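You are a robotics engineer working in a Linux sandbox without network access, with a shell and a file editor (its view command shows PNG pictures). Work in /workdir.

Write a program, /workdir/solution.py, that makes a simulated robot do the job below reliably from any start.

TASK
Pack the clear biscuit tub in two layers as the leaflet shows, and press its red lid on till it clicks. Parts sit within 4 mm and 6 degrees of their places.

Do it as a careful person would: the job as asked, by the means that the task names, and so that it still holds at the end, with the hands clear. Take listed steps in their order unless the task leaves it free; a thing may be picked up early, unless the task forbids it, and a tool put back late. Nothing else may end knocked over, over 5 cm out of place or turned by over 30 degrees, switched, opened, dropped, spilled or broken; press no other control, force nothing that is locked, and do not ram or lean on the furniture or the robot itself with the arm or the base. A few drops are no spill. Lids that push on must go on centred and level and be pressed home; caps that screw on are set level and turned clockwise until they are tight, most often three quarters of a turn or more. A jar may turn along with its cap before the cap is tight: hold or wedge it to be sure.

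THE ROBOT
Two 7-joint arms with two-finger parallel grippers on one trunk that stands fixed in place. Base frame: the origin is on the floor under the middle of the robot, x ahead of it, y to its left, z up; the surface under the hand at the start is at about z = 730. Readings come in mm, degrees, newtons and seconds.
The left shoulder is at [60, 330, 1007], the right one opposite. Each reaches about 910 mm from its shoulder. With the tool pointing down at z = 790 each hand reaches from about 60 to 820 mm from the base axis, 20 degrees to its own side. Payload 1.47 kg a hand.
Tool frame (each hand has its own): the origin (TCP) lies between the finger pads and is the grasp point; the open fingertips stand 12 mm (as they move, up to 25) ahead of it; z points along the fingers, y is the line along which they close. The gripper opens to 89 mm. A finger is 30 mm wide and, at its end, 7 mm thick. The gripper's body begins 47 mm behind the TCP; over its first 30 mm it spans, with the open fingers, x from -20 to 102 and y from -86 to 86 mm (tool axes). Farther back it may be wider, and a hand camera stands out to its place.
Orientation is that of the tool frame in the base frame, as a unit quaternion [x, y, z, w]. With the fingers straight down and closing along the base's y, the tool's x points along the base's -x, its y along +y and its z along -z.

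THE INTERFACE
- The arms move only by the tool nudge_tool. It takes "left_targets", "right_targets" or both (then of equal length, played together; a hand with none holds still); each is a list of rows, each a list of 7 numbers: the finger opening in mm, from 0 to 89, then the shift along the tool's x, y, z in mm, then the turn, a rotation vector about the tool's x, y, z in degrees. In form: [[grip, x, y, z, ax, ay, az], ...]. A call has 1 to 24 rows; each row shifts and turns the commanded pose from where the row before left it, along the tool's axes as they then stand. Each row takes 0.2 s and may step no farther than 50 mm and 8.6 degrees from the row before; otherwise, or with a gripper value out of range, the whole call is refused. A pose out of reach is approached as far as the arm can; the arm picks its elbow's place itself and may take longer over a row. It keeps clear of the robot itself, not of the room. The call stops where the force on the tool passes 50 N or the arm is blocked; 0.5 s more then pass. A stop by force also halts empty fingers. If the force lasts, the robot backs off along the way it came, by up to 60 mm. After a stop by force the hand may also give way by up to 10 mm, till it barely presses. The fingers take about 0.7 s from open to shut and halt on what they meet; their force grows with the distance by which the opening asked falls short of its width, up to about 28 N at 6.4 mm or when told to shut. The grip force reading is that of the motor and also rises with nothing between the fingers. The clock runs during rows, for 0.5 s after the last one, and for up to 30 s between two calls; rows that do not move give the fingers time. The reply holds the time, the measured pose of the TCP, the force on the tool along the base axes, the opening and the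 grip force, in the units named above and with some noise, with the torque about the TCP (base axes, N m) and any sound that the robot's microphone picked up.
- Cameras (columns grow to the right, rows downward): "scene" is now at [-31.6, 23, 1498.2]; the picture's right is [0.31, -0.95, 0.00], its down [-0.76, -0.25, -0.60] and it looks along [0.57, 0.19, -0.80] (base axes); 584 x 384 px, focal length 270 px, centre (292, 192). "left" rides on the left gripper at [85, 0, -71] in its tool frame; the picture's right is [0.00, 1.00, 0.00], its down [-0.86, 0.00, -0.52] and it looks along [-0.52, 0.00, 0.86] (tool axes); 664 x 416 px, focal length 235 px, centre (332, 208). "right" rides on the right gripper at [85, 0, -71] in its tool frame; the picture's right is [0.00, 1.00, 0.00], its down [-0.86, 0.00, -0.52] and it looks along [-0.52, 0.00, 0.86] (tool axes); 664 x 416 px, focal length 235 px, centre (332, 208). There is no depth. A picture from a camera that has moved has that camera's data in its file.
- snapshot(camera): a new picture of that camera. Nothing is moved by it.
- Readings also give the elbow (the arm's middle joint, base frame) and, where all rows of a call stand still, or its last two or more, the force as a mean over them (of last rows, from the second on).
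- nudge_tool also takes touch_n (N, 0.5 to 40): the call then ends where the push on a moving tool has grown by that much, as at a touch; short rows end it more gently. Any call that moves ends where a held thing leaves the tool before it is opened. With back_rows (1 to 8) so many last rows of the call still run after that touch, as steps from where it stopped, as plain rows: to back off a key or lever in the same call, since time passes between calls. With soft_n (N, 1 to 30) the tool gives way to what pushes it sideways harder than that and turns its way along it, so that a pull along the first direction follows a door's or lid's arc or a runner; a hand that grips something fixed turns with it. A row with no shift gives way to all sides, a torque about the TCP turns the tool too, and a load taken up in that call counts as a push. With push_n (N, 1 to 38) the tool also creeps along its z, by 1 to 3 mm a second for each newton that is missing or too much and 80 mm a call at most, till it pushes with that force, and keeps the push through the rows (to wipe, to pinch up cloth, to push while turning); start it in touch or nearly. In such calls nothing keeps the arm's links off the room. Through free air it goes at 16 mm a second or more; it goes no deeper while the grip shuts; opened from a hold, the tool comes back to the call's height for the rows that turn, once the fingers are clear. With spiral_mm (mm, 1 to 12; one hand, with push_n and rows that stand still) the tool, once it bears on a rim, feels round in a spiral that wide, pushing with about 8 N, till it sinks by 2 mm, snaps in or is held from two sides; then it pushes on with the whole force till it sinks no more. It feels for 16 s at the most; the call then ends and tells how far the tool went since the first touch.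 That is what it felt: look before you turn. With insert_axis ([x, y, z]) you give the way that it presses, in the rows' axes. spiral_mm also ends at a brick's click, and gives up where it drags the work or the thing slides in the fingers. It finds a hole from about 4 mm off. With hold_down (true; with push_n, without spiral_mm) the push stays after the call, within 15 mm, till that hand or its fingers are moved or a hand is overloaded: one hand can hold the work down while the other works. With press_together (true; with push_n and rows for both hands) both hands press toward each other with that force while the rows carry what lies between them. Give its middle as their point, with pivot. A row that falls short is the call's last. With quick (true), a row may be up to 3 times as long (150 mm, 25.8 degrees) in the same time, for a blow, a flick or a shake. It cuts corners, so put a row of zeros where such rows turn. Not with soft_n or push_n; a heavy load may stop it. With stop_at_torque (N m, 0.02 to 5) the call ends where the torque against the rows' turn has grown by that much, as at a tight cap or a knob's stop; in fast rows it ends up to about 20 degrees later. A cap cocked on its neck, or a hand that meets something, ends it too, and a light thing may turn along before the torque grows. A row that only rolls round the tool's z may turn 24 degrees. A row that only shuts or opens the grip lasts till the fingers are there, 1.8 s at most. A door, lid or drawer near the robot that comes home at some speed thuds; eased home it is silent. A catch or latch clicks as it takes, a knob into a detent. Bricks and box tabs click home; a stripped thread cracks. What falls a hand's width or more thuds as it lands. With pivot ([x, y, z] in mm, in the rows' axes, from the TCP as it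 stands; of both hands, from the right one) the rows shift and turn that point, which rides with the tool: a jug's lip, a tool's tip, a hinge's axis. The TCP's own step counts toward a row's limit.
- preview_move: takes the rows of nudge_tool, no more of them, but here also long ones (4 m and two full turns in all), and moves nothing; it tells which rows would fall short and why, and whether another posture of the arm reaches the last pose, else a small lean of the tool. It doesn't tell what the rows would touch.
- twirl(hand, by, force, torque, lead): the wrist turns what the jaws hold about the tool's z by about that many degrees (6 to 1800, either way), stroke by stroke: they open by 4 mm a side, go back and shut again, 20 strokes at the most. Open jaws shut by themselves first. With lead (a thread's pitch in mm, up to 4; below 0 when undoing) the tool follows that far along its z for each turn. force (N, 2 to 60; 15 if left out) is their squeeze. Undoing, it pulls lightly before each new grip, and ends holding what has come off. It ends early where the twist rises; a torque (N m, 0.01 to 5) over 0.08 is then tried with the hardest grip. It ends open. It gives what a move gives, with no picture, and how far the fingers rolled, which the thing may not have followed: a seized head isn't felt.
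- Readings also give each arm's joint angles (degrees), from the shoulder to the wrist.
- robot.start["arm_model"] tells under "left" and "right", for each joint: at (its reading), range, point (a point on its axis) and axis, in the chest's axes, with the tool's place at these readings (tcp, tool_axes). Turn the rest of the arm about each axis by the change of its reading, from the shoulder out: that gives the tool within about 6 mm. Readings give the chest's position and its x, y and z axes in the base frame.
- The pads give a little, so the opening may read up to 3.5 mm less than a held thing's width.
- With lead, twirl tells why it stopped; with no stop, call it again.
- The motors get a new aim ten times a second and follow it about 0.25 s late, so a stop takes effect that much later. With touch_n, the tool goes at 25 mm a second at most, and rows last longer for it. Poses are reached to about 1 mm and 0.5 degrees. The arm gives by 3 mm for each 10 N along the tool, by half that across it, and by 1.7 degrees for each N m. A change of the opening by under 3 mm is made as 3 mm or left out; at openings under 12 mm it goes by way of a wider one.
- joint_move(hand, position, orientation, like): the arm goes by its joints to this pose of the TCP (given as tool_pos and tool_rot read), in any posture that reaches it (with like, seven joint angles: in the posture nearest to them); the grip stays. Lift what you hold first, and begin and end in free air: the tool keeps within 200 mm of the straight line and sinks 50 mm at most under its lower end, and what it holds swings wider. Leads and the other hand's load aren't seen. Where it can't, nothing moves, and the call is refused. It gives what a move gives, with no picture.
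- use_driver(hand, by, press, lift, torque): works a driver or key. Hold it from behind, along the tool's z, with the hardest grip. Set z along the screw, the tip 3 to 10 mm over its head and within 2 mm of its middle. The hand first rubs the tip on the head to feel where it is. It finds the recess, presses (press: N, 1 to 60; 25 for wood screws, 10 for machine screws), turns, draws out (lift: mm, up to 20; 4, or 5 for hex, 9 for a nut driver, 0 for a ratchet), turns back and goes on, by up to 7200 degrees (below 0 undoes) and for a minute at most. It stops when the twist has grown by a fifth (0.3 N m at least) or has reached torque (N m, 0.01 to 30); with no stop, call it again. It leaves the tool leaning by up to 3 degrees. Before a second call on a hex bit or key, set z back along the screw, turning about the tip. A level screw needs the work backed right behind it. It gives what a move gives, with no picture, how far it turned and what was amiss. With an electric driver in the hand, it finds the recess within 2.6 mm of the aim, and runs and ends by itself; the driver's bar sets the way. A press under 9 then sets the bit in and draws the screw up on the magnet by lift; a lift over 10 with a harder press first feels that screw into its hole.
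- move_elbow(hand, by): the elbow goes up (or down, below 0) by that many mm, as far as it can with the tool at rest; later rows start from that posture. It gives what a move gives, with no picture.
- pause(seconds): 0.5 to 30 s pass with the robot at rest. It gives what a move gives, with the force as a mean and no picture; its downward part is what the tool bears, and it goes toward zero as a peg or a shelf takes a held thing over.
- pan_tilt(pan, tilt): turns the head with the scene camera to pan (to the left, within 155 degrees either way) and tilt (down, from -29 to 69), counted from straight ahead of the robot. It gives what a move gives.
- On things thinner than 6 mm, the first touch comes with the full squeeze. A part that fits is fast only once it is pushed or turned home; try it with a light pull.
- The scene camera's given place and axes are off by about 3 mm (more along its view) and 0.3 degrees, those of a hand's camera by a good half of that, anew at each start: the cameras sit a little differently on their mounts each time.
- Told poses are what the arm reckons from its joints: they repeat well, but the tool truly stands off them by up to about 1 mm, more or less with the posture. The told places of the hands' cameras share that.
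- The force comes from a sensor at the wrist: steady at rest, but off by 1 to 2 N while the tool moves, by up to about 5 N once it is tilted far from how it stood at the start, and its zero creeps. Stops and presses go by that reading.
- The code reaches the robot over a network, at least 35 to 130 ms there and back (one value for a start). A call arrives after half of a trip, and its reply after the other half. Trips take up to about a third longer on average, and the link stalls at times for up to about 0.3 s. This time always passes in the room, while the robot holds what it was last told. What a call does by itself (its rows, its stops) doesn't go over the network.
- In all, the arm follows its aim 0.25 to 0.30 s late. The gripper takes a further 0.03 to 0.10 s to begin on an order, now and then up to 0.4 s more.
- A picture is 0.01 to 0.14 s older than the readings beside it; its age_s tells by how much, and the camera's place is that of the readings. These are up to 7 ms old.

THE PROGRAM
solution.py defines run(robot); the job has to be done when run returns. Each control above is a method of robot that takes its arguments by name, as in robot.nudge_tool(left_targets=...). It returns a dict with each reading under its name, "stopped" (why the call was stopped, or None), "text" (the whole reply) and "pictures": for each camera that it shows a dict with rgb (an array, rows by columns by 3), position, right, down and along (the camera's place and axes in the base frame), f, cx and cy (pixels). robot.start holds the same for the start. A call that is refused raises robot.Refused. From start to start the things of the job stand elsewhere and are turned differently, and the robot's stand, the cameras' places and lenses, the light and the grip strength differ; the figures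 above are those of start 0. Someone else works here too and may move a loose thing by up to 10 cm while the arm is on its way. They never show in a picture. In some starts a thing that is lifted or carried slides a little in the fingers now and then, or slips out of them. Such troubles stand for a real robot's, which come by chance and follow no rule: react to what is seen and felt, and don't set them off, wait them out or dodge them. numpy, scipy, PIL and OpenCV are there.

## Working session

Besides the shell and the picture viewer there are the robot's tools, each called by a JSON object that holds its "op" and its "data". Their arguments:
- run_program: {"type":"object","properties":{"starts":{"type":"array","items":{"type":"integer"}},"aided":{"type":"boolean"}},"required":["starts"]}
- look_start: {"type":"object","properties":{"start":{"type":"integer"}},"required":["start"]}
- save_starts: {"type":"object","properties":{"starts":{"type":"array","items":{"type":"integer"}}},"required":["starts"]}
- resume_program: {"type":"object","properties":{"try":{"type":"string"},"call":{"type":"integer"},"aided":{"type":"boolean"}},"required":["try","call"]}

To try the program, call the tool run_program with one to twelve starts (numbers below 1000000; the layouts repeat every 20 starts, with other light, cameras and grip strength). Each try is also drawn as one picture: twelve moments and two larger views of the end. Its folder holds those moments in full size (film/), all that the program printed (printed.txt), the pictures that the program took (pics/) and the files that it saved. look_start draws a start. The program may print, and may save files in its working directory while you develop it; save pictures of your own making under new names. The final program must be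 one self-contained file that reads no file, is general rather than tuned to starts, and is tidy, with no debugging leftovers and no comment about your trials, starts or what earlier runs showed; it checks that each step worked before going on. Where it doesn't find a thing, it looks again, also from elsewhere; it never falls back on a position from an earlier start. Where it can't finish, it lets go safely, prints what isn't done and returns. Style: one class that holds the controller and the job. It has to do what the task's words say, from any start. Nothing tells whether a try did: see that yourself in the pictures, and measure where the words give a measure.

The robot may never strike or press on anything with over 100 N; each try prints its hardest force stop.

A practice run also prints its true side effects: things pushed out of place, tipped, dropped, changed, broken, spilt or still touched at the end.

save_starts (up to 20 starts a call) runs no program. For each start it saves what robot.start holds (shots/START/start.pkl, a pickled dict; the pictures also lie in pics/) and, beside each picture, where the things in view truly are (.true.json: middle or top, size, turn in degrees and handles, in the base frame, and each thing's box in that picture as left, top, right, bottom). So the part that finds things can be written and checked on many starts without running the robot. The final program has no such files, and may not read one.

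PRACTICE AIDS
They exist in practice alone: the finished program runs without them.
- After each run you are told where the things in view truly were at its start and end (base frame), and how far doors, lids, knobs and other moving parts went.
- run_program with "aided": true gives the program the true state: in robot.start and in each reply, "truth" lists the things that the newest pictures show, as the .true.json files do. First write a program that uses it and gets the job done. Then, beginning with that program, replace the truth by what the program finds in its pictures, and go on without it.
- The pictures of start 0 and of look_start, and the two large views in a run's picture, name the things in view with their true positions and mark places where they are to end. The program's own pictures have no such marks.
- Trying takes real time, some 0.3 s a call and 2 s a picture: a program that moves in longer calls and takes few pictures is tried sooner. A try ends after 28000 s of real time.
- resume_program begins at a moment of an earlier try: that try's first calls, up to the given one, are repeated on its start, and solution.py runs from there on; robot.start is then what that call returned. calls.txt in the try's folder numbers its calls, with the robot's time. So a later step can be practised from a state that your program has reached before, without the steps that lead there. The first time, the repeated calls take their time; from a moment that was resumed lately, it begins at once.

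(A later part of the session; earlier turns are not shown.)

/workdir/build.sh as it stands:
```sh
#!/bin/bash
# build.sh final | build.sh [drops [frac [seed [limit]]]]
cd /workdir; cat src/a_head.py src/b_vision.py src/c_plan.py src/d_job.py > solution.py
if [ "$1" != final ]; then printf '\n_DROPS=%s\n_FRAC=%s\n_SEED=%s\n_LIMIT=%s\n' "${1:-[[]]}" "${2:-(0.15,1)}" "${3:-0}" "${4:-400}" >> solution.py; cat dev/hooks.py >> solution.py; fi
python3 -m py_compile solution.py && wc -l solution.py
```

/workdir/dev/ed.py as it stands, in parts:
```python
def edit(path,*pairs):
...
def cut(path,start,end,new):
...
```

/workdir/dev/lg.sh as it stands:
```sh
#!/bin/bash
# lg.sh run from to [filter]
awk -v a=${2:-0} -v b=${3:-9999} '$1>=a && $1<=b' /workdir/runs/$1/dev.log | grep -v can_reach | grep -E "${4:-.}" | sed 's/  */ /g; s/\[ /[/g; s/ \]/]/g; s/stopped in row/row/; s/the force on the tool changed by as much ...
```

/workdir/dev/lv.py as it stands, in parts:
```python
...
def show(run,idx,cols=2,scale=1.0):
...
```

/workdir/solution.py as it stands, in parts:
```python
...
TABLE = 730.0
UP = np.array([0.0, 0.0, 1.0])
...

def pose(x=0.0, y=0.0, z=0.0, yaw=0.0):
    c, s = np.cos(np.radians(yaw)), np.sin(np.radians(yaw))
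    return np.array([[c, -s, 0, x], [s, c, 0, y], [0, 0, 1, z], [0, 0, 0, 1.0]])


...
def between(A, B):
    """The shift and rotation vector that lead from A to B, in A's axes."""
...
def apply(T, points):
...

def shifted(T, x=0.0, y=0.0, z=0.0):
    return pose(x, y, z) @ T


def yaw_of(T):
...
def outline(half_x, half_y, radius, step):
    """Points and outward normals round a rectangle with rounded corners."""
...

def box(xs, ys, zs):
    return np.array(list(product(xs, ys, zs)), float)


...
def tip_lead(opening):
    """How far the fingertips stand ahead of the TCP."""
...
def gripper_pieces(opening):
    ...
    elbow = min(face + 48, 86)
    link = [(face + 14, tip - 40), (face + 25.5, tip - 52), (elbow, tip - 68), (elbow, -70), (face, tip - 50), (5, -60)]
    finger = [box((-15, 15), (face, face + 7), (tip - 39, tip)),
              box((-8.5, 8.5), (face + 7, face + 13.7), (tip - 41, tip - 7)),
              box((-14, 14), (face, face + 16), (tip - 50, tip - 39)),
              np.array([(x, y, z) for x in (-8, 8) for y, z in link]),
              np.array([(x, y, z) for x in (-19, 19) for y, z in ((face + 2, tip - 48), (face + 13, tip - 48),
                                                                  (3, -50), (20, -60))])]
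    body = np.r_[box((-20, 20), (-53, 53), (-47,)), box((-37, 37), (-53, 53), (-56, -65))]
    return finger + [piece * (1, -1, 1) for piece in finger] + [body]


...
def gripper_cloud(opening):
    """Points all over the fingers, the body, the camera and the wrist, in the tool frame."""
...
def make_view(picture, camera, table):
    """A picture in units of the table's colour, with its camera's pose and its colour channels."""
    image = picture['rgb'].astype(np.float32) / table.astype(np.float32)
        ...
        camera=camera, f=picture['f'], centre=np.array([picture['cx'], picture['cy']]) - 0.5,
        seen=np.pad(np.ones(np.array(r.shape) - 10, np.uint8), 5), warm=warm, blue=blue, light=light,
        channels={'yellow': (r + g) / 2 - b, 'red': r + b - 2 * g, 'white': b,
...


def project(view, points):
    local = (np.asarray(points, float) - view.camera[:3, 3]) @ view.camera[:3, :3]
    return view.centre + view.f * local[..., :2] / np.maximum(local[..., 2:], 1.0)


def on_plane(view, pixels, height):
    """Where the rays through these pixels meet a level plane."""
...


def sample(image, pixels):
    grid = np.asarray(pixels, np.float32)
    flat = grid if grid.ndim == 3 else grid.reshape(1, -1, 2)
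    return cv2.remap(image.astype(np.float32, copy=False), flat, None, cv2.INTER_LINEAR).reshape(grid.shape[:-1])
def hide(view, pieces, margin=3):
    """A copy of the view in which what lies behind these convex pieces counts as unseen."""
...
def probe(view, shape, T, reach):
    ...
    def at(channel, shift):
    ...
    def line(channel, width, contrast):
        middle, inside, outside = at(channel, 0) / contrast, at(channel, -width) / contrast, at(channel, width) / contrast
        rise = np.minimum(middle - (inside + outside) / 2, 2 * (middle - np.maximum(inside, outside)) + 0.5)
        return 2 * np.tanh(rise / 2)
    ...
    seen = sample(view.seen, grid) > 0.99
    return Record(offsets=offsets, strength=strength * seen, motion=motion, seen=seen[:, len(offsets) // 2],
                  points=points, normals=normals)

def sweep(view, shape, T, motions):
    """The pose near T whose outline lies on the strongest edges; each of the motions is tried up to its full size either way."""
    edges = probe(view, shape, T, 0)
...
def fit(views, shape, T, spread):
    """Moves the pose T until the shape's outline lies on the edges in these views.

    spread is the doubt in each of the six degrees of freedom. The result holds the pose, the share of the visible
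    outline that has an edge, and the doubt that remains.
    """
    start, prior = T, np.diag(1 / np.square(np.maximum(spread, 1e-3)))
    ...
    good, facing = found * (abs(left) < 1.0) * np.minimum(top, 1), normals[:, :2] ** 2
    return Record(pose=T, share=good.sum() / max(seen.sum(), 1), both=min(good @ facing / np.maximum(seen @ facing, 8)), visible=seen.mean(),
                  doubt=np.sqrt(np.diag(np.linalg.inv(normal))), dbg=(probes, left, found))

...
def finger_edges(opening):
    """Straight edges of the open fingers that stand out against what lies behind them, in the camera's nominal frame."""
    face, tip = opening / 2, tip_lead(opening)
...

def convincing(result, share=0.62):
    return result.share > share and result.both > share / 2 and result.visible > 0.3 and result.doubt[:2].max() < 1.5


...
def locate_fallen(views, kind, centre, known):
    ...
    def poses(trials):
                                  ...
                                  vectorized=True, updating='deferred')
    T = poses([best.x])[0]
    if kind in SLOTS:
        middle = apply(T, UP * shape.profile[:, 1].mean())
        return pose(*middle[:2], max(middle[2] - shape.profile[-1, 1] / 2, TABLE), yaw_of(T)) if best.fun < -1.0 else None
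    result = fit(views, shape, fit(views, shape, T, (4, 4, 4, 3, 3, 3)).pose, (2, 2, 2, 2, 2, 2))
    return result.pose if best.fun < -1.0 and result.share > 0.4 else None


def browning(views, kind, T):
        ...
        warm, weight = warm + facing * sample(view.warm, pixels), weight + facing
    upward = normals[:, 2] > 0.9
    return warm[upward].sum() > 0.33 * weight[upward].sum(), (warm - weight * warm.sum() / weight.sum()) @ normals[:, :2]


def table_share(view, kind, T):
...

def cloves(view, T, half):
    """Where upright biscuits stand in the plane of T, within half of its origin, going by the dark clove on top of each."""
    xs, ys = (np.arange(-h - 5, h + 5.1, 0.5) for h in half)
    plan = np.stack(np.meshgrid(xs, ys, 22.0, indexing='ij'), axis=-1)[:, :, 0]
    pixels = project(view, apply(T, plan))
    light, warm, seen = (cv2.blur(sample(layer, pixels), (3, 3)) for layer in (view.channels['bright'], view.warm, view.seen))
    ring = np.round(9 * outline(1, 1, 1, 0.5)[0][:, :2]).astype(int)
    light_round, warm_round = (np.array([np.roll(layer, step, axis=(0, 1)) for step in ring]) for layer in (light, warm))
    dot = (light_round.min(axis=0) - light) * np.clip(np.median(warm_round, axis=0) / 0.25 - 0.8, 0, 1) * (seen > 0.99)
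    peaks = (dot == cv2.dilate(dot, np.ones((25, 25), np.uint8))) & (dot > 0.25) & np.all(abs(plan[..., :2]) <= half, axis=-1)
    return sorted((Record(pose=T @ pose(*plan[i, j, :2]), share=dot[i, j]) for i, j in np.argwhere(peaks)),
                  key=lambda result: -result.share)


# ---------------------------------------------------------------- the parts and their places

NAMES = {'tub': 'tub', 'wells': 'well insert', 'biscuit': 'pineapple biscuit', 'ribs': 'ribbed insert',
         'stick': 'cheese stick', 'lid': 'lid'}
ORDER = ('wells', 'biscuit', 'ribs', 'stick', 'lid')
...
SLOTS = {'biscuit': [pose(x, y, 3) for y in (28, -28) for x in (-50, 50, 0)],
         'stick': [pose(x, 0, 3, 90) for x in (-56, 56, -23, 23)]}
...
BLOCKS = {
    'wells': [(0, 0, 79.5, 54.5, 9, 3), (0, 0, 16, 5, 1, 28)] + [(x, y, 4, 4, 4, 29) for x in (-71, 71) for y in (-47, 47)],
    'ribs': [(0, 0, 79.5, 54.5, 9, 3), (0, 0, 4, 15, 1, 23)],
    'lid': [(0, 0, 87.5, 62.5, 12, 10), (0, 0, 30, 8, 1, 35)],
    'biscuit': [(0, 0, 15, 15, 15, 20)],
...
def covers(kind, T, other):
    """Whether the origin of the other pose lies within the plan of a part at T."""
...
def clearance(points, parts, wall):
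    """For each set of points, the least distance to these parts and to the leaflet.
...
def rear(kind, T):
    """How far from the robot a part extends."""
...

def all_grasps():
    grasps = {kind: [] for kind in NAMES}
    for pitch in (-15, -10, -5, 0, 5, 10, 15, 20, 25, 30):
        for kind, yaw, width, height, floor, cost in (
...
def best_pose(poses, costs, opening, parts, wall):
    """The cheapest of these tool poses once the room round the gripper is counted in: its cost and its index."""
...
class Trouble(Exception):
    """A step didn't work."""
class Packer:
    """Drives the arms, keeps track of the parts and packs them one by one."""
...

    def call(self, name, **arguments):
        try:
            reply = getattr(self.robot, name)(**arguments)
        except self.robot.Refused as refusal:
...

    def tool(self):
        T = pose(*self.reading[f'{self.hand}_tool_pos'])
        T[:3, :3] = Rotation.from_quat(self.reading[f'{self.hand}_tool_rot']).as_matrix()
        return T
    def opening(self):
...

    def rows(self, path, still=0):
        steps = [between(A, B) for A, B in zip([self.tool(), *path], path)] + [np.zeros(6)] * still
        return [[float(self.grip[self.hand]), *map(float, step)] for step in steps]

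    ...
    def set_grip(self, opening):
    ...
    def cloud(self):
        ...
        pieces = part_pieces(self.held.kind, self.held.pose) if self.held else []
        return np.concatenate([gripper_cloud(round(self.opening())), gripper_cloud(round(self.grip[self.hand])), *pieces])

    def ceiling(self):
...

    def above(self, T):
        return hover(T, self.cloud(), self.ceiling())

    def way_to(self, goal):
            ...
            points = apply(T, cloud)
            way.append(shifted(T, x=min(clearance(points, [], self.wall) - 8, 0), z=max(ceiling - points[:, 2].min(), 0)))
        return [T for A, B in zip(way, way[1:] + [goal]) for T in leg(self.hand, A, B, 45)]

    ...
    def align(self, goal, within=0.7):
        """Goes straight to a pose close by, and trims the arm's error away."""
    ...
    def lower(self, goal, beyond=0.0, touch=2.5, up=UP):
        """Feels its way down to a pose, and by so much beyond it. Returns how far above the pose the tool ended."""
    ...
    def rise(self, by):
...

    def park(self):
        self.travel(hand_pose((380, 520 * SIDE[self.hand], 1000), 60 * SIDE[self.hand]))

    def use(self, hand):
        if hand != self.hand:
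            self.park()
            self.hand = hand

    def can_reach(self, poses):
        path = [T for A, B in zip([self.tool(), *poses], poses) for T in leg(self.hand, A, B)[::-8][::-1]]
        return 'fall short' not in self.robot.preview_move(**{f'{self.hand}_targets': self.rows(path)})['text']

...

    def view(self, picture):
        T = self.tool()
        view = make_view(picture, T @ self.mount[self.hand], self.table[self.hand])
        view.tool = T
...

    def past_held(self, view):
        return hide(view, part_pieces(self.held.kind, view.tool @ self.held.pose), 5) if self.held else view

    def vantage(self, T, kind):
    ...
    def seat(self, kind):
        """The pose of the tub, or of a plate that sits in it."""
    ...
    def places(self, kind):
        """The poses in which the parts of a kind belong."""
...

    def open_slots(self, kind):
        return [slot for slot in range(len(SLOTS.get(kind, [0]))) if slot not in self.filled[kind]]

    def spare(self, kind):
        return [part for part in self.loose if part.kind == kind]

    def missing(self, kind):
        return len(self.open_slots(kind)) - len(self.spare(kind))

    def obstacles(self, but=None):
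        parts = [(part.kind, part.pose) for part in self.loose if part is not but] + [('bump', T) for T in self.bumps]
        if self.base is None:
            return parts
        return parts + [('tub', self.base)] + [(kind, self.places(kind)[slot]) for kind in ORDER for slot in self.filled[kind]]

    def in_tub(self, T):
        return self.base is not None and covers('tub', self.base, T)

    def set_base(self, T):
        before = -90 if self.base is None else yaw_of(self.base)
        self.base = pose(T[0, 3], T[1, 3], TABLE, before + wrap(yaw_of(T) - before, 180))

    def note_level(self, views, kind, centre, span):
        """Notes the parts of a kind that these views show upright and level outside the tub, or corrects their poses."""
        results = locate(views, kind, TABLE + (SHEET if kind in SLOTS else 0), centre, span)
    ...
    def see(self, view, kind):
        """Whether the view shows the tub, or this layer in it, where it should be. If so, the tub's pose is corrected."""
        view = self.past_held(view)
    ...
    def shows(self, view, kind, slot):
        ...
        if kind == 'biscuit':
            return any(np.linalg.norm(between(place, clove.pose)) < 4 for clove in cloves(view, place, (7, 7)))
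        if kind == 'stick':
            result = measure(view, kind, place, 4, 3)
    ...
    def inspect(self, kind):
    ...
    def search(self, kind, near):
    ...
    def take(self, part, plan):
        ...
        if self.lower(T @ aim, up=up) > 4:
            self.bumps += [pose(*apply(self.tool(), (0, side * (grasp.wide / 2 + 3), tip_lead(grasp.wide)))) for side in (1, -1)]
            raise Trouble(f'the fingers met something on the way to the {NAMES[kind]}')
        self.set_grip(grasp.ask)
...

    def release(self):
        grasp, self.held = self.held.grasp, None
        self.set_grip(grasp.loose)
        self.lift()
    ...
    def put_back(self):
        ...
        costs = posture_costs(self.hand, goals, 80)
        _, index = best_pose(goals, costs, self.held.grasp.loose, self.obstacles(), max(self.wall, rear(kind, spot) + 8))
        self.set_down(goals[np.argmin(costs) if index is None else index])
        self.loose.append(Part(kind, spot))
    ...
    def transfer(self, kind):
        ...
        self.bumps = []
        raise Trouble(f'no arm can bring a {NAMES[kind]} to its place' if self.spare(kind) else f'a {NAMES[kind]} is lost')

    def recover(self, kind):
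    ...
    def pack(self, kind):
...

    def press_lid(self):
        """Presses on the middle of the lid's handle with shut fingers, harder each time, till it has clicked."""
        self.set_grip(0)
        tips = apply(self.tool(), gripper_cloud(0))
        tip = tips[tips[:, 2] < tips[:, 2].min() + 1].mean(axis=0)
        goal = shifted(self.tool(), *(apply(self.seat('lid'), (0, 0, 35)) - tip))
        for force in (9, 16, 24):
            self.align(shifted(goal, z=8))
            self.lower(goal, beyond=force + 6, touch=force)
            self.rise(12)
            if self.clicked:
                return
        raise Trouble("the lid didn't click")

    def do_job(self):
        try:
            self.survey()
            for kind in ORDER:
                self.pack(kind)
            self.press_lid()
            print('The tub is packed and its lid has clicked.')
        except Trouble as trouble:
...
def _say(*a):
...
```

```bash
cd /workdir && dev/lg.sh 029_start13 195 290 'lower|TROUBLE|fallen|browning|choose|see_held|set_grip|set_down|fit stick|put_back'
```

```text
195 set_grip 53.5 -> 58.0 11.9
196 TROUBLE the cheese stick slipped out of the fingers
204 browning stick [581.2 238.3 734.] False -138
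205 choose_plan == stick [656. 205. 733.9] left w16 take [2.3 10. 5.] put [3.8 10. 5.] cost 7.3 q [-21 48 61 80 -49 69 -136]
207 fit stick 1 [652.3 204. 734.1] y4.2 t0.0 sh 0.86/0.50 vis 1.00 dbt 0.71 ERR [-3.7 -2. 4.1] 0.2 tilt 8
209 fit stick 1 [650.2 204.6 734.3] y3.4 t0.0 sh 0.78/0.50 vis 1.00 dbt 0.85 ERR [-5.8 -1.4 4.3] -0.6 tilt 8
209 fit stick 2 [650.5 204.1 736.2] y3.8 t0.0 sh 0.79/0.25 vis 1.00 dbt 1.09 ERR [-5.5 -1.9 6.2] -0.2 tilt 8
211 lower h 0.2 xy [-0.5 0.6] F [0.1, -0.5, 0.0] M [0.07, 0.02, 0.0]
212 set_grip 11.0 -> 16.4 13.3
214 fit stick 1 [747.6 206.5 802.3] y4.4 t0.2 sh 0.54/0.48 vis 0.31 dbt 0.59 ERR [-5.4 -1.5 2.3] 0.4 tilt 8
214 see_held [1.3 -0.9 32.7]
215 lower h -0.1 xy [0.3 -0.2] F [0.1, -0.2, -0.1] M [0.03, 0.02, 0.0]
216 lower h 9.7 xy [0.5 -0.] F [-0.4, -0.1, 0.7] M [0.03, -0.04, -0.01]
220 lower h 9.6 xy [0.6 -0.] F [-0.2, -0.5, 0.8] M [0.05, -0.03, 0.0]
224 lower h 9.2 xy [-0.1 -0.] F [-0.2, -0.5, 0.2] M [0.05, -0.05, -0.01]
226 lower h 9.4 xy [0.5 0.5] F [-0.2, -0.2, 0.5] M [0.08, -0.05, 0.01]
229 lower h 9.4 xy [0.6 -0.1] F [-0.2, -0.2, 0.8] M [0.08, -0.03, 0.01]
231 fit stick 1 [748.3 206.1 803.3] y3.4 t0.4 sh 0.54/0.49 vis 0.31 dbt 0.59 ERR [-4.7 -0.9 3.3] -0.6 tilt 8
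231 see_held [1.3 -0.9 32.7]
232 lower h 0.1 xy [-1.1 0.5] F [0.1, -0.6, 0.2] M [0.08, 0.02, 0.0]
237 lower h 9.6 xy [0.2 -0.3] F [0.2, -0.3, 1.0] M [0.02, -0.05, -0.02]
242 lower h 9.6 xy [0.2 -0.2] F [0.1, -0.4, 0.6] M [0.05, -0.07, -0.01]
245 lower h 9.6 xy [1.3 -1.] F [-0.2, 0.0, 0.7] M [0.05, -0.04, 0.01]
250 lower h 9.4 xy [0.3 0.1] F [-0.4, 0.1, 1.1] M [0.03, -0.04, -0.01]
253 lower h 9.5 xy [0.4 -0.4] F [-0.1, 0.1, 0.9] M [0.01, -0.03, 0.0]
253 TROUBLE the cheese stick catches above its place
255 lower h 5.3 xy [1.2 0.5] F [-0.3, -0.1, 0.4] M [0.04, -0.03, 0.0]
256 set_grip 20.5 -> 20.0 0.0
257 set_down [2.1 9.7 5.] q [-36 34 59 115 -51 49 -126]
257 put_back 
260 choose_plan == stick [589.2 192. 734.] left w58 take [92. -5. 0.] put [94.4 -5. -0.] cost 2.8 q [-11 60 49 63 -49 66 -144]
262 fit stick 1 [594.7 192.3 734.2] y2.7 t0.0 sh 0.95/0.94 vis 1.00 dbt 0.32 ERR [-0.3 -0.7 0.2] -0.3 tilt 0
264 fit stick 1 [594.9 192.6 734.1] y3.0 t0.0 sh 0.89/0.86 vis 1.00 dbt 0.32 ERR [-0.1 -0.4 0.1] -0.0 tilt 0
264 fit stick 2 [594.8 192.2 734.6] y3.0 t0.0 sh 0.92/0.90 vis 1.00 dbt 0.30 ERR [-0.2 -0.8 0.6] -0.0 tilt 0
264 fit stick 2 [594.9 192.6 734.] y3.0 t0.0 sh 0.92/0.90 vis 1.00 dbt 0.16 ERR [-0.1 -0.4 0.] 0.0 tilt 0
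266 lower h -0.1 xy [0.2 -0.2] F [-0.3, -0.2, 0.2] M [0.04, -0.04, -0.01]
267 set_grip 53.5 -> 58.0 11.9
269 fit stick 1 [747.4 222.4 805.4] y4.0 t0.2 sh 1.00/0.14 vis 0.76 dbt 0.41 ERR [0.4 -0.6 -0.6] 0.0 tilt 0
269 see_held [-1.1 -0. 27.3]
271 lower h -0.5 xy [0. -0.1] F [-0.2, -0.3, 0.1] M [0.04, -0.02, -0.01]
272 lower h -0.3 xy [0.1 -0.4] F [0.0, -0.7, 1.1] M [0.06, 0.02, 0.0]
273 set_grip 63.0 -> 63.2 0.0
275 fit stick 1 [747.2 206.8 766.1] y4.7 t0.0 sh 0.97/0.96 vis 1.00 dbt 0.31 ERR [-0.8 -1.2 0.1] -0.3 tilt 0
276 choose_plan == stick [597.9 98.8 733.9] left w16 take [1.1 15. -5.] put [4.4 15. -5.] cost 7.6 q [-10 61 38 56 -30 70 -65]
278 fit stick 1 [598.5 98.9 733.9] y1.1 t0.0 sh 0.98/0.92 vis 1.00 dbt 0.48 ERR [0.5 -1.1 -0.1] 0.1 tilt 0
280 fit stick 1 [597.8 99.1 733.8] y1.0 t0.0 sh 0.89/0.56 vis 1.00 dbt 0.83 ERR [-0.2 -0.9 -0.2] 0.0 tilt 0
280 fit stick 2 [598.8 99. 733.5] y1.0 t0.0 sh 0.96/0.86 vis 1.00 dbt 0.48 ERR [0.8 -1. -0.5] 0.0 tilt 0
280 fit stick 2 [598.5 99. 734.] y1.0 t0.0 sh 0.92/0.66 vis 1.00 dbt 0.22 ERR [0.5 -1. -0.] 0.0 tilt 0
282 lower h 0.4 xy [-0.1 -0.1] F [0.0, -0.2, 0.0] M [0.03, 0.0, -0.01]
283 set_grip 11.0 -> 16.4 13.5
285 fit stick 1 [755.8 96.6 807.] y4.1 t0.3 sh 0.67/0.50 vis 0.34 dbt 0.59 ERR [0.8 -0.4 -0.] 0.1 tilt 0
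285 see_held [2.2 0.8 33.7]
286 lower h -0.1 xy [-0.3 -0.9] F [-0.1, -0.6, 0.2] M [0.1, -0.01, 0.02]
```

```bash
cd /workdir && for r in runs/026_* runs/027_*; do echo -n "$(basename $r): "; awk '/set_grip 0.0 -> (0|-0)\./{n=NR} {l[NR]=$0} END{for(i=n;i<=NR;i++) if (l[i] ~ /lower h|snap$|snap |click/) printf "%s | ", l[i]}' $r/dev.log | sed 's/  */ /g; s/xy \[[^]]*\]//g; s/M \[[^]]*\]//g; s/stopped in row[^|]*asked//g' | cut -c1-230; echo; done | grep -v '^$' | head -30
```

```text
026_start200: 237 lower h 0.6  F [-0.1, 0.2, 1.1]  | 238 ! nudge_tool [641.5 86.5 859.1] F [0.2, 0.3, 0.2]  open 0.0 snap | 
026_start203: 240 lower h -0.1  F [-0.3, -0.6, -0.6]  | 241 ! nudge_tool [694. 98.9 860. ] F [0.1, -0.6, -1.7]  open 0.0 snap | 
026_start208: 234 lower h 0.3  F [-0.2, 0.1, 0.7]  | 235 ! nudge_tool [615.4 157.5 858.6] F [-0.2, 0.4, 0.0]  open 0.0 snap | 
026_start212: 251 ! nudge_tool [737.3 184.5 849.7] F [-0.2, 0.1, 0.3]  open 0.0 ; the commanded pose now l snap | 251 lower h 0.8  F [-0.2, 0.1, 0.3]  | 
026_start214: 254 lower h -1.9  F [-0.4, -0.1, 1.3]  | 255 ! nudge_tool [628.9 -9.1 855. ] F [-0.4, -0.1, 0.1]  open 0.0 snap | 
026_start215: 251 lower h 0.0  F [0.1, -0.1, 0.3]  | 252 ! nudge_tool [575.1 62.2 857. ] F [0.3, -0.1, -0.4]  open 0.0 snap | 
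026_start217: 253 lower h 0.6  F [0.0, -0.2, 0.7]  | 254 ! nudge_tool [632.2 128.2 860.3] F [0.1, 0.1, -0.3]  open 0.0 snap | 
026_start218: 267 lower h 0.7  F [-0.1, -0.5, 1.1]  | 268 ! nudge_tool [595.7 22. 857.6] F [0.4, -0.4, 0.1]  open 0.0 snap | 
026_start230: 295 lower h 0.8  F [0.2, -0.3, 1.6]  | 296 ! nudge_tool [672.3 -16.9 858.2] F [0.2, -0.3, 0.3]  open 0.0 snap | 
026_start231: 262 lower h -0.0  F [-0.7, 0.2, 0.1]  | 263 ! nudge_tool [750.8 182.5 859.9] F [-0.4, 0.2, -0.8]  open 0.0 snap | 
026_start233: 296 lower h -1.1  F [-0.8, 0.3, 1.3]  | 297 ! nudge_tool [754.4 153.6 859.8] F [-0.2, 0.5, 0.4]  open 0.0 snap | 
026_start245: 246 lower h 0.4  F [-1.0, -0.2, 0.9]  | 247 ! nudge_tool [649. 142.1 858.7] F [-0.7, -0.1, 0.1]  open 0.0 snap | 
027_start110: 258 lower h 0.4  F [-0.3, 0.2, 0.7]  | 259 ! nudge_tool [686.4 41.4 858.8] F [-0.3, 0.0, -0.4]  open 0.0 snap | 
027_start111: 257 lower h 0.1  F [-0.3, 0.4, 0.5]  | 258 ! nudge_tool [749.4 185.2 860.3] F [0.3, 0.1, -0.7]  open 0.0 snap | 
027_start301: 247 ! nudge_tool [565.5 6.9 844.3] F [0.1, -0.5, 1.0]  open 0.0 ; the commanded pose now snap | 247 lower h -0.5  F [0.1, -0.5, 1.0]  | 
027_start302: 245 ! nudge_tool [636.9 111.8 847.3] F [-0.4, 0.2, 0.7]  open 0.0 ; the commanded pose now snap | 245 lower h 0.7  F [-0.4, 0.2, 0.7]  | 
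027_start304: 253 lower h 0.0  F [0.2, -0.2, 1.2]  | 254 ! nudge_tool [580.3 53.3 856.4] F [0.3, 0.1, 0.3]  open 0.0 snap | 
027_start306: 238 lower h -0.9  F [-0.1, -0.2, 1.2]  | 239 ! nudge_tool [630. 72.9 856.6] F [0.1, -0.5, 0.4]  open 0.0 snap | 
027_start307: 239 lower h 0.2  F [-0.3, -0.1, 1.2]  | 240 ! nudge_tool [643.6 51. 857.5] F [-0.1, -0.2, 0.0]  open 0.0 snap | 
027_start309: 253 lower h 0.3  F [-0.8, 0.3, 0.4]  | 254 ! nudge_tool [632.3 191.3 858.2] F [-0.6, 0.3, -0.4]  open 0.0 snap | 
027_start310: 257 ! nudge_tool [686.5 43.8 847.1] F [-0.8, 0.0, 0.7]  open 0.0 ; the commanded pose now snap | 257 lower h 0.5  F [-0.8, 0.0, 0.7]  | 
027_start313: 257 lower h -0.5  F [-0.9, 0.4, 0.9]  | 258 ! nudge_tool [752.9 151.7 859.9] F [-0.7, 0.4, 0.0]  open 0.0 snap | 
027_start316: 236 lower h -0.0  F [-0.1, 0.2, 0.4]  | 
027_start319: 233 lower h 1.0  F [-0.7, -0.6, 0.7]  | 234 ! nudge_tool [562. -61.1 857.1] F [-0.2, -0.3, -0.2]  open 0.0 snap | 
```

```bash
cd /workdir && tail -22 runs/027_start316/dev.log | cut -c1-200; echo; tail -12 runs/027_start319/dev.log | cut -c1-200; for r in runs/026_* runs/027_*; do awk '/set_grip 0.0 -> 0\.[0-9] /{n=0; on=1} on&&/lower h/{n++} END{printf "%d ", n}' $r/dev.log; done
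```

```text
220 set_grip 40.0 -> 59.8 27.5
222   snap 58 r [669.   70.1 866.9] [-6.5 10.  -0.1]
222     fit lid 1 [670.2  69.8 830.8] y-96.6 t0.5 sh 0.84/0.76 vis 0.84 dbt 0.45 
222 see_held [ 5.1 -0.1 35.8]
222     fit tub 1 [639.2  85.  730. ] y-96.3 t0.0 sh 0.80/0.55 vis 0.64 dbt 0.17 
223 align [-0.4 -0.1 -0.3  0.1 -0.2  0.1]
224 align [ 0.2 -0.2  0.4  0.1  0.1  0.1]
225   snap 59 r [638.3  85.1 833.6] [-6.2  9.9  0.4]
225     fit lid 1 [639.4  85.  797.4] y-96.2 t0.2 sh 0.84/0.76 vis 0.84 dbt 0.43 
225 see_held [ 5.1 -0.2 35.8]
229 align [-0.4 -0.1  0.2  0.2 -0.   0.1]
230   ! nudge_tool [637.9  85.1 821.4] F [-0.1, 0.0, 0.0] M [0.03, 0.05, 0.01] open 59.8 stopped in row 7 (right hand): the force on the tool changed by as much as was asked; the commanded pose now l 
230 lower h -0.3 xy [-0.2 -0.1] F [-0.1, 0.0, 0.0] M [0.03, 0.05, 0.01]
231   ! nudge_tool [637.8  85.2 821.4] F [0.2, 0.2, -0.6] M [0.0, 0.0, 0.0] open 65.1  snap
231 set_grip 65.0 -> 65.1 0.1
233   snap 60 r [637.9  84.8 856.2] [-6.2  9.8  0.2]
233     fit lid 1 [639.1  85.2 785.4] y-96.2 t0.0 sh 0.90/0.87 vis 0.87 dbt 0.11 
233 shows ('lid', 0, True)
234 set_grip 0.0 -> 0.0 21.9
235 align [0.1 0.2 0.  0.  0.  0. ]
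236   ! nudge_tool [648.   84.1 846.6] F [-0.1, 0.2, 0.4] M [0.0, -0.03, -0.01] open 0.0 stopped in row 11 (right hand): the force on the tool changed by as much as was asked; the commanded pose now  
236 lower h -0.0 xy [ 0.1 -0. ] F [-0.1, 0.2, 0.4] M [0.0, -0.03, -0.01]

228   ! nudge_tool [562.3 -61.4 819.2] F [-0.4, -0.3, -0.1] M [0.05, -0.11, 0.01] open 60.0 stopped in row 7 (right hand): the force on the tool changed by as much as was asked; the commanded pose now
228 lower h 0.8 xy [-0.6 -0.2] F [-0.4, -0.3, -0.1] M [0.05, -0.11, 0.01]
229 set_grip 65.0 -> 65.3 0.1
231   snap 60 r [562.1 -61.1 854.2] [-2.5 -0.5 -0. ]
231     fit lid 1 [561.7 -61.  785.6] y-92.6 t0.0 sh 1.00/0.99 vis 0.84 dbt 0.13 
231 shows ('lid', 0, True)
232 set_grip 0.0 -> 0.0 16.7
232 align [ 0.1 -0.1  1.4 -0.  -0.  -0. ]
233   ! nudge_tool [562.6 -60.8 845.8] F [-0.7, -0.6, 0.7] M [0.06, -0.06, 0.01] open 0.0 stopped in row 10 (right hand): the force on the tool changed by as much as was asked; the commanded pose now 
233 lower h 1.0 xy [0.7 0. ] F [-0.7, -0.6, 0.7] M [0.06, -0.06, 0.01]
234   ! nudge_tool [562.  -61.1 857.1] F [-0.2, -0.3, -0.2] M [0.06, -0.03, 0.01] open 0.0  snap
235   travel off [-1.7  2.5 -0.5  0.3 -0.  -0.3]
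1 1 1 1 1 1 1 1 1 1 1 1 1 1 1 1 1 1 1 1 1 1 1 1 
```

```bash
cd /workdir && cp -r src src_v3 && cat dev/ed.py && cat > /tmp/e1.py <<'EOF'
exec(open('/workdir/dev/ed.py').read())
edit('d_job',
('''    def in_tub(self, T):
        return self.base is not None and covers('tub', self.base, T)

''',''),
('''    def press_lid(self):
        """Presses on the middle of the lid's handle with shut fingers, harder each time, till it has clicked."""
        self.set_grip(0)
        tips = apply(self.tool(), gripper_cloud(0))
        tip = tips[tips[:, 2] < tips[:, 2].min() + 1].mean(axis=0)
        goal = shifted(self.tool(), *(apply(self.seat('lid'), (0, 0, 35)) - tip))
        for force in (9, 16, 24):
            self.align(shifted(goal, z=8))
            self.lower(goal, beyond=force + 6, touch=force)
            self.rise(12)
            if self.clicked:
                return
        raise Trouble("the lid didn't click")
''','''    def press_lid(self, force):
        """Presses on the middle of the lid's handle with shut fingers."""
        self.set_grip(0)
        tips = apply(self.tool(), gripper_cloud(0))
        tip = tips[tips[:, 2] < tips[:, 2].min() + 1].mean(axis=0)
        goal = shifted(self.tool(), *(apply(self.seat('lid'), (0, 0, 35)) - tip))
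        self.align(shifted(goal, z=8))
        self.lower(goal, beyond=force / 2 + 10, touch=force)
        self.rise(12)

    def close(self):
        """Presses the lid home. Till it has clicked, it is looked at anew and pressed harder."""
        for force in (9, 14, 19, 24):
            self.press_lid(force)
            if self.clicked:
                return
            self.inspect('lid')
            self.pack('lid')
        raise Trouble("the lid didn't click")
'''),
('''            self.press_lid()
            print(''','''            self.close()
            print('''))
EOF
python3 /tmp/e1.py; ./build.sh final; awk 'length>120{print FILENAME":"FNR": "length}' src/*.py; python3 -m pyflakes solution.py 2>&1 | head; python3 - <<'EOF'
import ast,re
s=open('/workdir/solution.py').read(); t=ast.parse(s)
for n in ast.walk(t):
    if isinstance(n,(ast.FunctionDef,ast.ClassDef)):
        c=len(re.findall(r'\b'+n.name+r'\b',s))
        if c<2: print('unused',n.name)
print('nodoc',[n.name for n in ast.walk(t) if isinstance(n,ast.FunctionDef) and not ast.get_docstring(n)])
for n in t.body:
    if isinstance(n,ast.Assign):
        for x in n.targets:
            if isinstance(x,ast.Name) and len(re.findall(r'\b'+x.id+r'\b',s))<2: print('unused const',x.id)
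for n in ast.walk(t):
    if isinstance(n,ast.Call) and getattr(n.func,'id','')=='Record':
        for k in n.keywords:
            if k.arg and not re.search(r'\.'+k.arg+r'\b',s): print('unused field',k.arg,n.lineno)
EOF
```

```text
def edit(path,*pairs):
    s=open('/workdir/src/'+path+'.py').read()
    for a,b in pairs:
        assert s.count(a)==1,(s.count(a),a)
        s=s.replace(a,b)
    open('/workdir/src/'+path+'.py','w').write(s)
def cut(path,start,end,new):
    s=open('/workdir/src/'+path+'.py').read()
    assert s.count(start)==1,start
    a=s.index(start); b=s.index(end,a+1) if end else len(s)
    open('/workdir/src/'+path+'.py','w').write(s[:a]+new+s[b:])
1366 solution.py
src/b_vision.py:108: 122
src/b_vision.py:124: 129
src/b_vision.py:165: 141
src/b_vision.py:199: 121
src/b_vision.py:344: 122
src/b_vision.py:360: 121
src/b_vision.py:372: 124
src/b_vision.py:376: 126
src/b_vision.py:378: 121
src/b_vision.py:380: 126
src/c_plan.py:19: 124
src/d_job.py:77: 122
src/d_job.py:93: 122
src/d_job.py:245: 127
src/d_job.py:252: 121
src/d_job.py:299: 122
src/d_job.py:415: 129
src/d_job.py:537: 121
src/d_job.py:593: 123
python3.13: No module named pyflakes
unused on_plane
unused run
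unused __init__
nodoc ['pose', 'apply', 'shifted', 'yaw_of', 'tilt_of', 'wrap', 'box', 'project', 'sample', 'convincing', 'all_grasps', 'run', 'at', 'line', 'from_above', 'greyness', 'ridges', 'poses', 'misfit', '__init__', 'call', 'tool', 'opening', 'load', 'rows', 'set_grip', 'above', 'rise', 'park', 'use', 'can_reach', 'snap', 'view', 'look', 'past_held', 'open_slots', 'spare', 'missing', 'obstacles', 'set_base', 'release', 'do_job', 'feel']
unused field blue 152
unused field light 152
unused field dbg 286
unused field tangents 332
```

```bash
cd /workdir && cat > /tmp/e2.py <<'EOF'
exec(open('/workdir/dev/ed.py').read())
edit('a_head',
('''def pose(x=0.0, y=0.0, z=0.0, yaw=0.0):
''','''def pose(x=0.0, y=0.0, z=0.0, yaw=0.0):
    """A level pose."""
'''),
('''def shifted(T, x=0.0, y=0.0, z=0.0):
''','''def shifted(T, x=0.0, y=0.0, z=0.0):
    """The pose T moved along the base's axes."""
'''),
('''def box(xs, ys, zs):
''','''def box(xs, ys, zs):
    """All points with these coordinates."""
'''),
('''    link = [(face + 14, tip - 40), (face + 25.5, tip - 52), (elbow, tip - 68), (elbow, -70), (face, tip - 50), (5, -60)]
''','''    link = [(face + 14, tip - 40), (face + 25.5, tip - 52), (elbow, tip - 68), (elbow, -70), (face, tip - 50), (5, -60)]
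    knuckle = [(face + 2, tip - 48), (face + 13, tip - 48), (3, -50), (20, -60)]
'''),
('''              np.array([(x, y, z) for x in (-19, 19) for y, z in ((face + 2, tip - 48), (face + 13, tip - 48),
                                                                  (3, -50), (20, -60))])]
''','''              np.array([(x, y, z) for x in (-19, 19) for y, z in knuckle])]
'''))
cut('b_vision','def on_plane(','def sample(','')
edit('b_vision',
('''"""A picture in units of the table's colour, with its camera's pose and its colour channels."""''',
 '''"""A picture in units of the table's colour: its camera, channels in which edges show, and areas of each colour."""'''),
('''np.uint8), 5), warm=warm, blue=blue, light=light,''','''np.uint8), 5), warm=warm,'''),
('''def project(view, points):
''','''def project(view, points):
    """The pixels at which these points show."""
'''),
('''def sample(image, pixels):
''','''def sample(image, pixels):
    """The image's values between its pixels; zero outside it."""
'''),
('''        middle, inside, outside = at(channel, 0) / contrast, at(channel, -width) / contrast, at(channel, width) / contrast
''','''        middle, inside, outside = (at(channel, shift) / contrast for shift in (0, -width, width))
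'''),
('''seen=seen[:, len(offsets) // 2],
                  points=points, normals=normals)''','''seen=seen[:, len(offsets) // 2],
                  normals=normals)'''),
('''    """The pose near T whose outline lies on the strongest edges; each of the motions is tried up to its full size either way."""''',
 '''    """The pose whose outline lies on the strongest edges, of those that lie within these motions of T."""'''),
('''    spread is the doubt in each of the six degrees of freedom. The result holds the pose, the share of the visible
    outline that has an edge, and the doubt that remains.
''','''    spread is the doubt in each of the six degrees of freedom. The result holds the pose, how much of the outline is
    visible, the share of that which has an edge (in all, and along the worse axis), and the doubt that remains.
'''),
('''    return Record(pose=T, share=good.sum() / max(seen.sum(), 1), both=min(good @ facing / np.maximum(seen @ facing, 8)), visible=seen.mean(),
                  doubt=np.sqrt(np.diag(np.linalg.inv(normal))), dbg=(probes, left, found))''',
'''    return Record(pose=T, visible=seen.mean(), share=good.sum() / max(seen.sum(), 1),
                  both=min(good @ facing / np.maximum(seen @ facing, 8)), doubt=np.sqrt(np.diag(np.linalg.inv(normal))))'''),
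('''    """Straight edges of the open fingers that stand out against what lies behind them, in the camera's nominal frame."""''',
 '''    """Straight edges of the open fingers that stand out against the table, in the camera's nominal frame."""'''),
('''def convincing(result, share=0.62):
''','''def convincing(result, share=0.62):
    """Whether a fit has found enough of the outline to go by."""
'''),
('''    T = poses([best.x])[0]
    if kind in SLOTS:
        middle = apply(T, UP * shape.profile[:, 1].mean())
        return pose(*middle[:2], max(middle[2] - shape.profile[-1, 1] / 2, TABLE), yaw_of(T)) if best.fun < -1.0 else None
    result = fit(views, shape, fit(views, shape, T, (4, 4, 4, 3, 3, 3)).pose, (2, 2, 2, 2, 2, 2))
    return result.pose if best.fun < -1.0 and result.share > 0.4 else None
''','''    if best.fun >= -1.0:
        return None
    T = poses([best.x])[0]
    if kind in SLOTS:
        middle = apply(T, UP * shape.profile[:, 1].mean())
        return pose(*middle[:2], max(middle[2] - shape.profile[-1, 1] / 2, TABLE), yaw_of(T))
    result = fit(views, shape, fit(views, shape, T, (4, 4, 4, 3, 3, 3)).pose, (2, 2, 2, 2, 2, 2))
    return result.pose if result.share > 0.4 else None
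'''),
('''    upward = normals[:, 2] > 0.9
    return warm[upward].sum() > 0.33 * weight[upward].sum(), (warm - weight * warm.sum() / weight.sum()) @ normals[:, :2]
''','''    upward = normals[:, 2] > 0.9
    side = (warm - weight * warm.sum() / weight.sum()) @ normals[:, :2]
    return warm[upward].sum() > 0.33 * weight[upward].sum(), side
'''))
cut('b_vision','def cloves(',None,'''def cloves(view, T, half):
    """Where upright biscuits stand within half of the origin of T, going by the dark clove on top of each."""
    xs, ys = (np.arange(-h - 5, h + 5.1, 0.5) for h in half)
    plan = np.stack(np.meshgrid(xs, ys, 22.0, indexing='ij'), axis=-1)[:, :, 0]
    pixels = project(view, apply(T, plan))
    light, warm, seen = (cv2.blur(sample(layer, pixels), (3, 3))
                         for layer in (view.channels['bright'], view.warm, view.seen))
    ring = np.round(9 * outline(1, 1, 1, 0.5)[0][:, :2]).astype(int)
    light_round, warm_round = (np.array([np.roll(layer, step, axis=(0, 1)) for step in ring])
                               for layer in (light, warm))
    baked = np.clip(np.median(warm_round, axis=0) / 0.25 - 0.8, 0, 1)
    dot = (light_round.min(axis=0) - light) * baked * (seen > 0.99)
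    peaks = (dot == cv2.dilate(dot, np.ones((25, 25), np.uint8))) & (dot > 0.25)
    return [T @ pose(*point[:2]) for point in plan[peaks] if np.all(abs(point[:2]) <= half)]
''')
edit('c_plan',
('''    'wells': [(0, 0, 79.5, 54.5, 9, 3), (0, 0, 16, 5, 1, 28)] + [(x, y, 4, 4, 4, 29) for x in (-71, 71) for y in (-47, 47)],
''','''    'wells': [(0, 0, 79.5, 54.5, 9, 3), (0, 0, 16, 5, 1, 28)]
             + [(x, y, 4, 4, 4, 29) for x in (-71, 71) for y in (-47, 47)],
'''),
('''def all_grasps():
''','''def all_grasps():
    """The grasps of each kind of part: plates by their handles, biscuits and sticks gently by their sides."""
'''))
edit('d_job',
('''    def call(self, name, **arguments):
''','''    def call(self, name, **arguments):
        """Calls one of the robot's controls, and takes note of what is read and heard."""
'''),
('''    def tool(self):
''','''    def tool(self):
        """The pose of the hand that is at work."""
'''),
('''    def rows(self, path, still=0):
''','''    def rows(self, path, still=0):
        """The rows that lead from where the tool is along a path of poses."""
'''),
('''        return np.concatenate([gripper_cloud(round(self.opening())), gripper_cloud(round(self.grip[self.hand])), *pieces])
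''','''        fingers = [gripper_cloud(round(opening)) for opening in (self.opening(), self.grip[self.hand])]
        return np.concatenate(fingers + pieces)
'''),
('''    def above(self, T):
''','''    def above(self, T):
        """The pose straight above T at which the hand, and what it holds, is clear of everything."""
'''),
('''            way.append(shifted(T, x=min(clearance(points, [], self.wall) - 8, 0), z=max(ceiling - points[:, 2].min(), 0)))
''','''            back, up = min(clearance(points, [], self.wall) - 8, 0), max(ceiling - points[:, 2].min(), 0)
            way.append(shifted(T, x=back, z=up))
'''),
('''    def park(self):
''','''    def park(self):
        """Takes the hand out of the way, high on its own side."""
'''),
('''    def use(self, hand):
''','''    def use(self, hand):
        """Sets this hand to work; the other one makes way."""
'''),
('''    def can_reach(self, poses):
''','''    def can_reach(self, poses):
        """Whether the arm can go through these poses from the posture it is in."""
'''),
('''    def view(self, picture):
''','''    def view(self, picture):
        """The view in a picture that the hand has just taken, less what its fingers hide."""
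'''),
('''    def past_held(self, view):
''','''    def past_held(self, view):
        """The view less what the held part hides."""
'''),
('''    def open_slots(self, kind):
''','''    def open_slots(self, kind):
        """The numbers of a kind's places that are still empty."""
'''),
('''    def spare(self, kind):
''','''    def spare(self, kind):
        """The loose parts of a kind."""
'''),
('''    def missing(self, kind):
''','''    def missing(self, kind):
        """How many parts of a kind are neither packed nor known to lie anywhere."""
'''),
('''    def obstacles(self, but=None):
''','''    def obstacles(self, but=None):
        """The kind and pose of everything that the hand has to keep off."""
'''),
('''        return parts + [('tub', self.base)] + [(kind, self.places(kind)[slot]) for kind in ORDER for slot in self.filled[kind]]
''','''        packed = [(kind, self.places(kind)[slot]) for kind in ORDER for slot in self.filled[kind]]
        return parts + [('tub', self.base)] + packed
'''),
('''    def set_base(self, T):
''','''    def set_base(self, T):
        """Takes the tub's pose from that of the tub or of a layer in it; its places keep their numbers."""
'''),
('''        """Notes the parts of a kind that these views show upright and level outside the tub, or corrects their poses."""''',
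 '''        """Notes the parts of a kind that show upright and level outside the tub, or corrects their poses."""'''),
('''        """Whether the view shows the tub, or this layer in it, where it should be. If so, the tub's pose is corrected."""''',
 '''        """Whether the view shows the tub, or this layer in it, where it should be. If so, its pose is corrected."""'''),
('''            return any(np.linalg.norm(between(place, clove.pose)) < 4 for clove in cloves(view, place, (7, 7)))
''','''            return any(np.linalg.norm(between(place, clove)) < 4 for clove in cloves(view, place, (7, 7)))
'''),
('''            self.bumps += [pose(*apply(self.tool(), (0, side * (grasp.wide / 2 + 3), tip_lead(grasp.wide)))) for side in (1, -1)]
''','''            tips = box((0,), (-grasp.wide / 2 - 3, grasp.wide / 2 + 3), (tip_lead(grasp.wide),))
            self.bumps += [pose(*tip) for tip in apply(self.tool(), tips)]
'''),
('''    def release(self):
''','''    def release(self):
        """Opens the fingers just enough, and takes them straight up."""
'''),
('''        _, index = best_pose(goals, costs, self.held.grasp.loose, self.obstacles(), max(self.wall, rear(kind, spot) + 8))
''','''        wall = max(self.wall, rear(kind, spot) + 8)
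        _, index = best_pose(goals, costs, self.held.grasp.loose, self.obstacles(), wall)
'''),
('''        raise Trouble(f'no arm can bring a {NAMES[kind]} to its place' if self.spare(kind) else f'a {NAMES[kind]} is lost')
''','''        if self.spare(kind):
            raise Trouble(f'no arm can bring a {NAMES[kind]} to its place')
        raise Trouble(f'a {NAMES[kind]} is lost')
'''),
('''    def do_job(self):
''','''    def do_job(self):
        """Packs and closes the tub. However that ends, the hands are left empty and out of the way."""
'''))
EOF
python3 /tmp/e2.py; ./build.sh final; awk 'length>120{print FILENAME":"FNR": "length": "$0}' src/*.py; grep -n "cloves(\|edges\.points\|\.light\|\.blue" solution.py
```

```text
1394 solution.py
493:def cloves(view, T, half):
1043:            return any(np.linalg.norm(between(place, clove)) < 4 for clove in cloves(view, place, (7, 7)))
```

```bash
cd /workdir && cat > /tmp/e3.py <<'EOF'
exec(open('/workdir/dev/ed.py').read())
edit('b_vision',
('''def cloves(view, T, half):
    """Where upright biscuits stand within half of the origin of T, going by the dark clove on top of each."""
    xs, ys = (np.arange(-h - 5, h + 5.1, 0.5) for h in half)
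    plan = np.stack(np.meshgrid(xs, ys, 22.0, indexing='ij'), axis=-1)[:, :, 0]
''','''def shows_clove(view, T):
    """Whether an upright biscuit stands within 4 mm of T, going by the dark clove on its top."""
    steps = np.arange(-12, 12.1, 0.5)
    plan = np.stack(np.meshgrid(steps, steps, 22.0, indexing='ij'), axis=-1)[:, :, 0]
'''),
('''    return [T @ pose(*point[:2]) for point in plan[peaks] if np.all(abs(point[:2]) <= half)]
''','''    return np.any(np.linalg.norm(plan[peaks][:, :2], axis=1) < 4)
'''))
edit('d_job',('''any(np.linalg.norm(between(place, clove)) < 4 for clove in cloves(view, place, (7, 7)))''','shows_clove(view, place)'))
EOF
python3 /tmp/e3.py; ./build.sh "[['lid'],['wells'],['ribs'],['biscuit'],['stick']]" "(0.3,1)" 7 190; cat >> solution.py <<'EOF'
_pl=Packer.press_lid
def _pl2(self,force):
    if force==9:
        self.base=shifted(self.base,*_G.rng.choice([(-60,20),(-30,0),(0,70),(-80,-50)])); _say('BASE OFF')
    _pl(self,force)
Packer.press_lid=_pl2
EOF
python3 -m py_compile solution.py
```

```text
1503 solution.py
```

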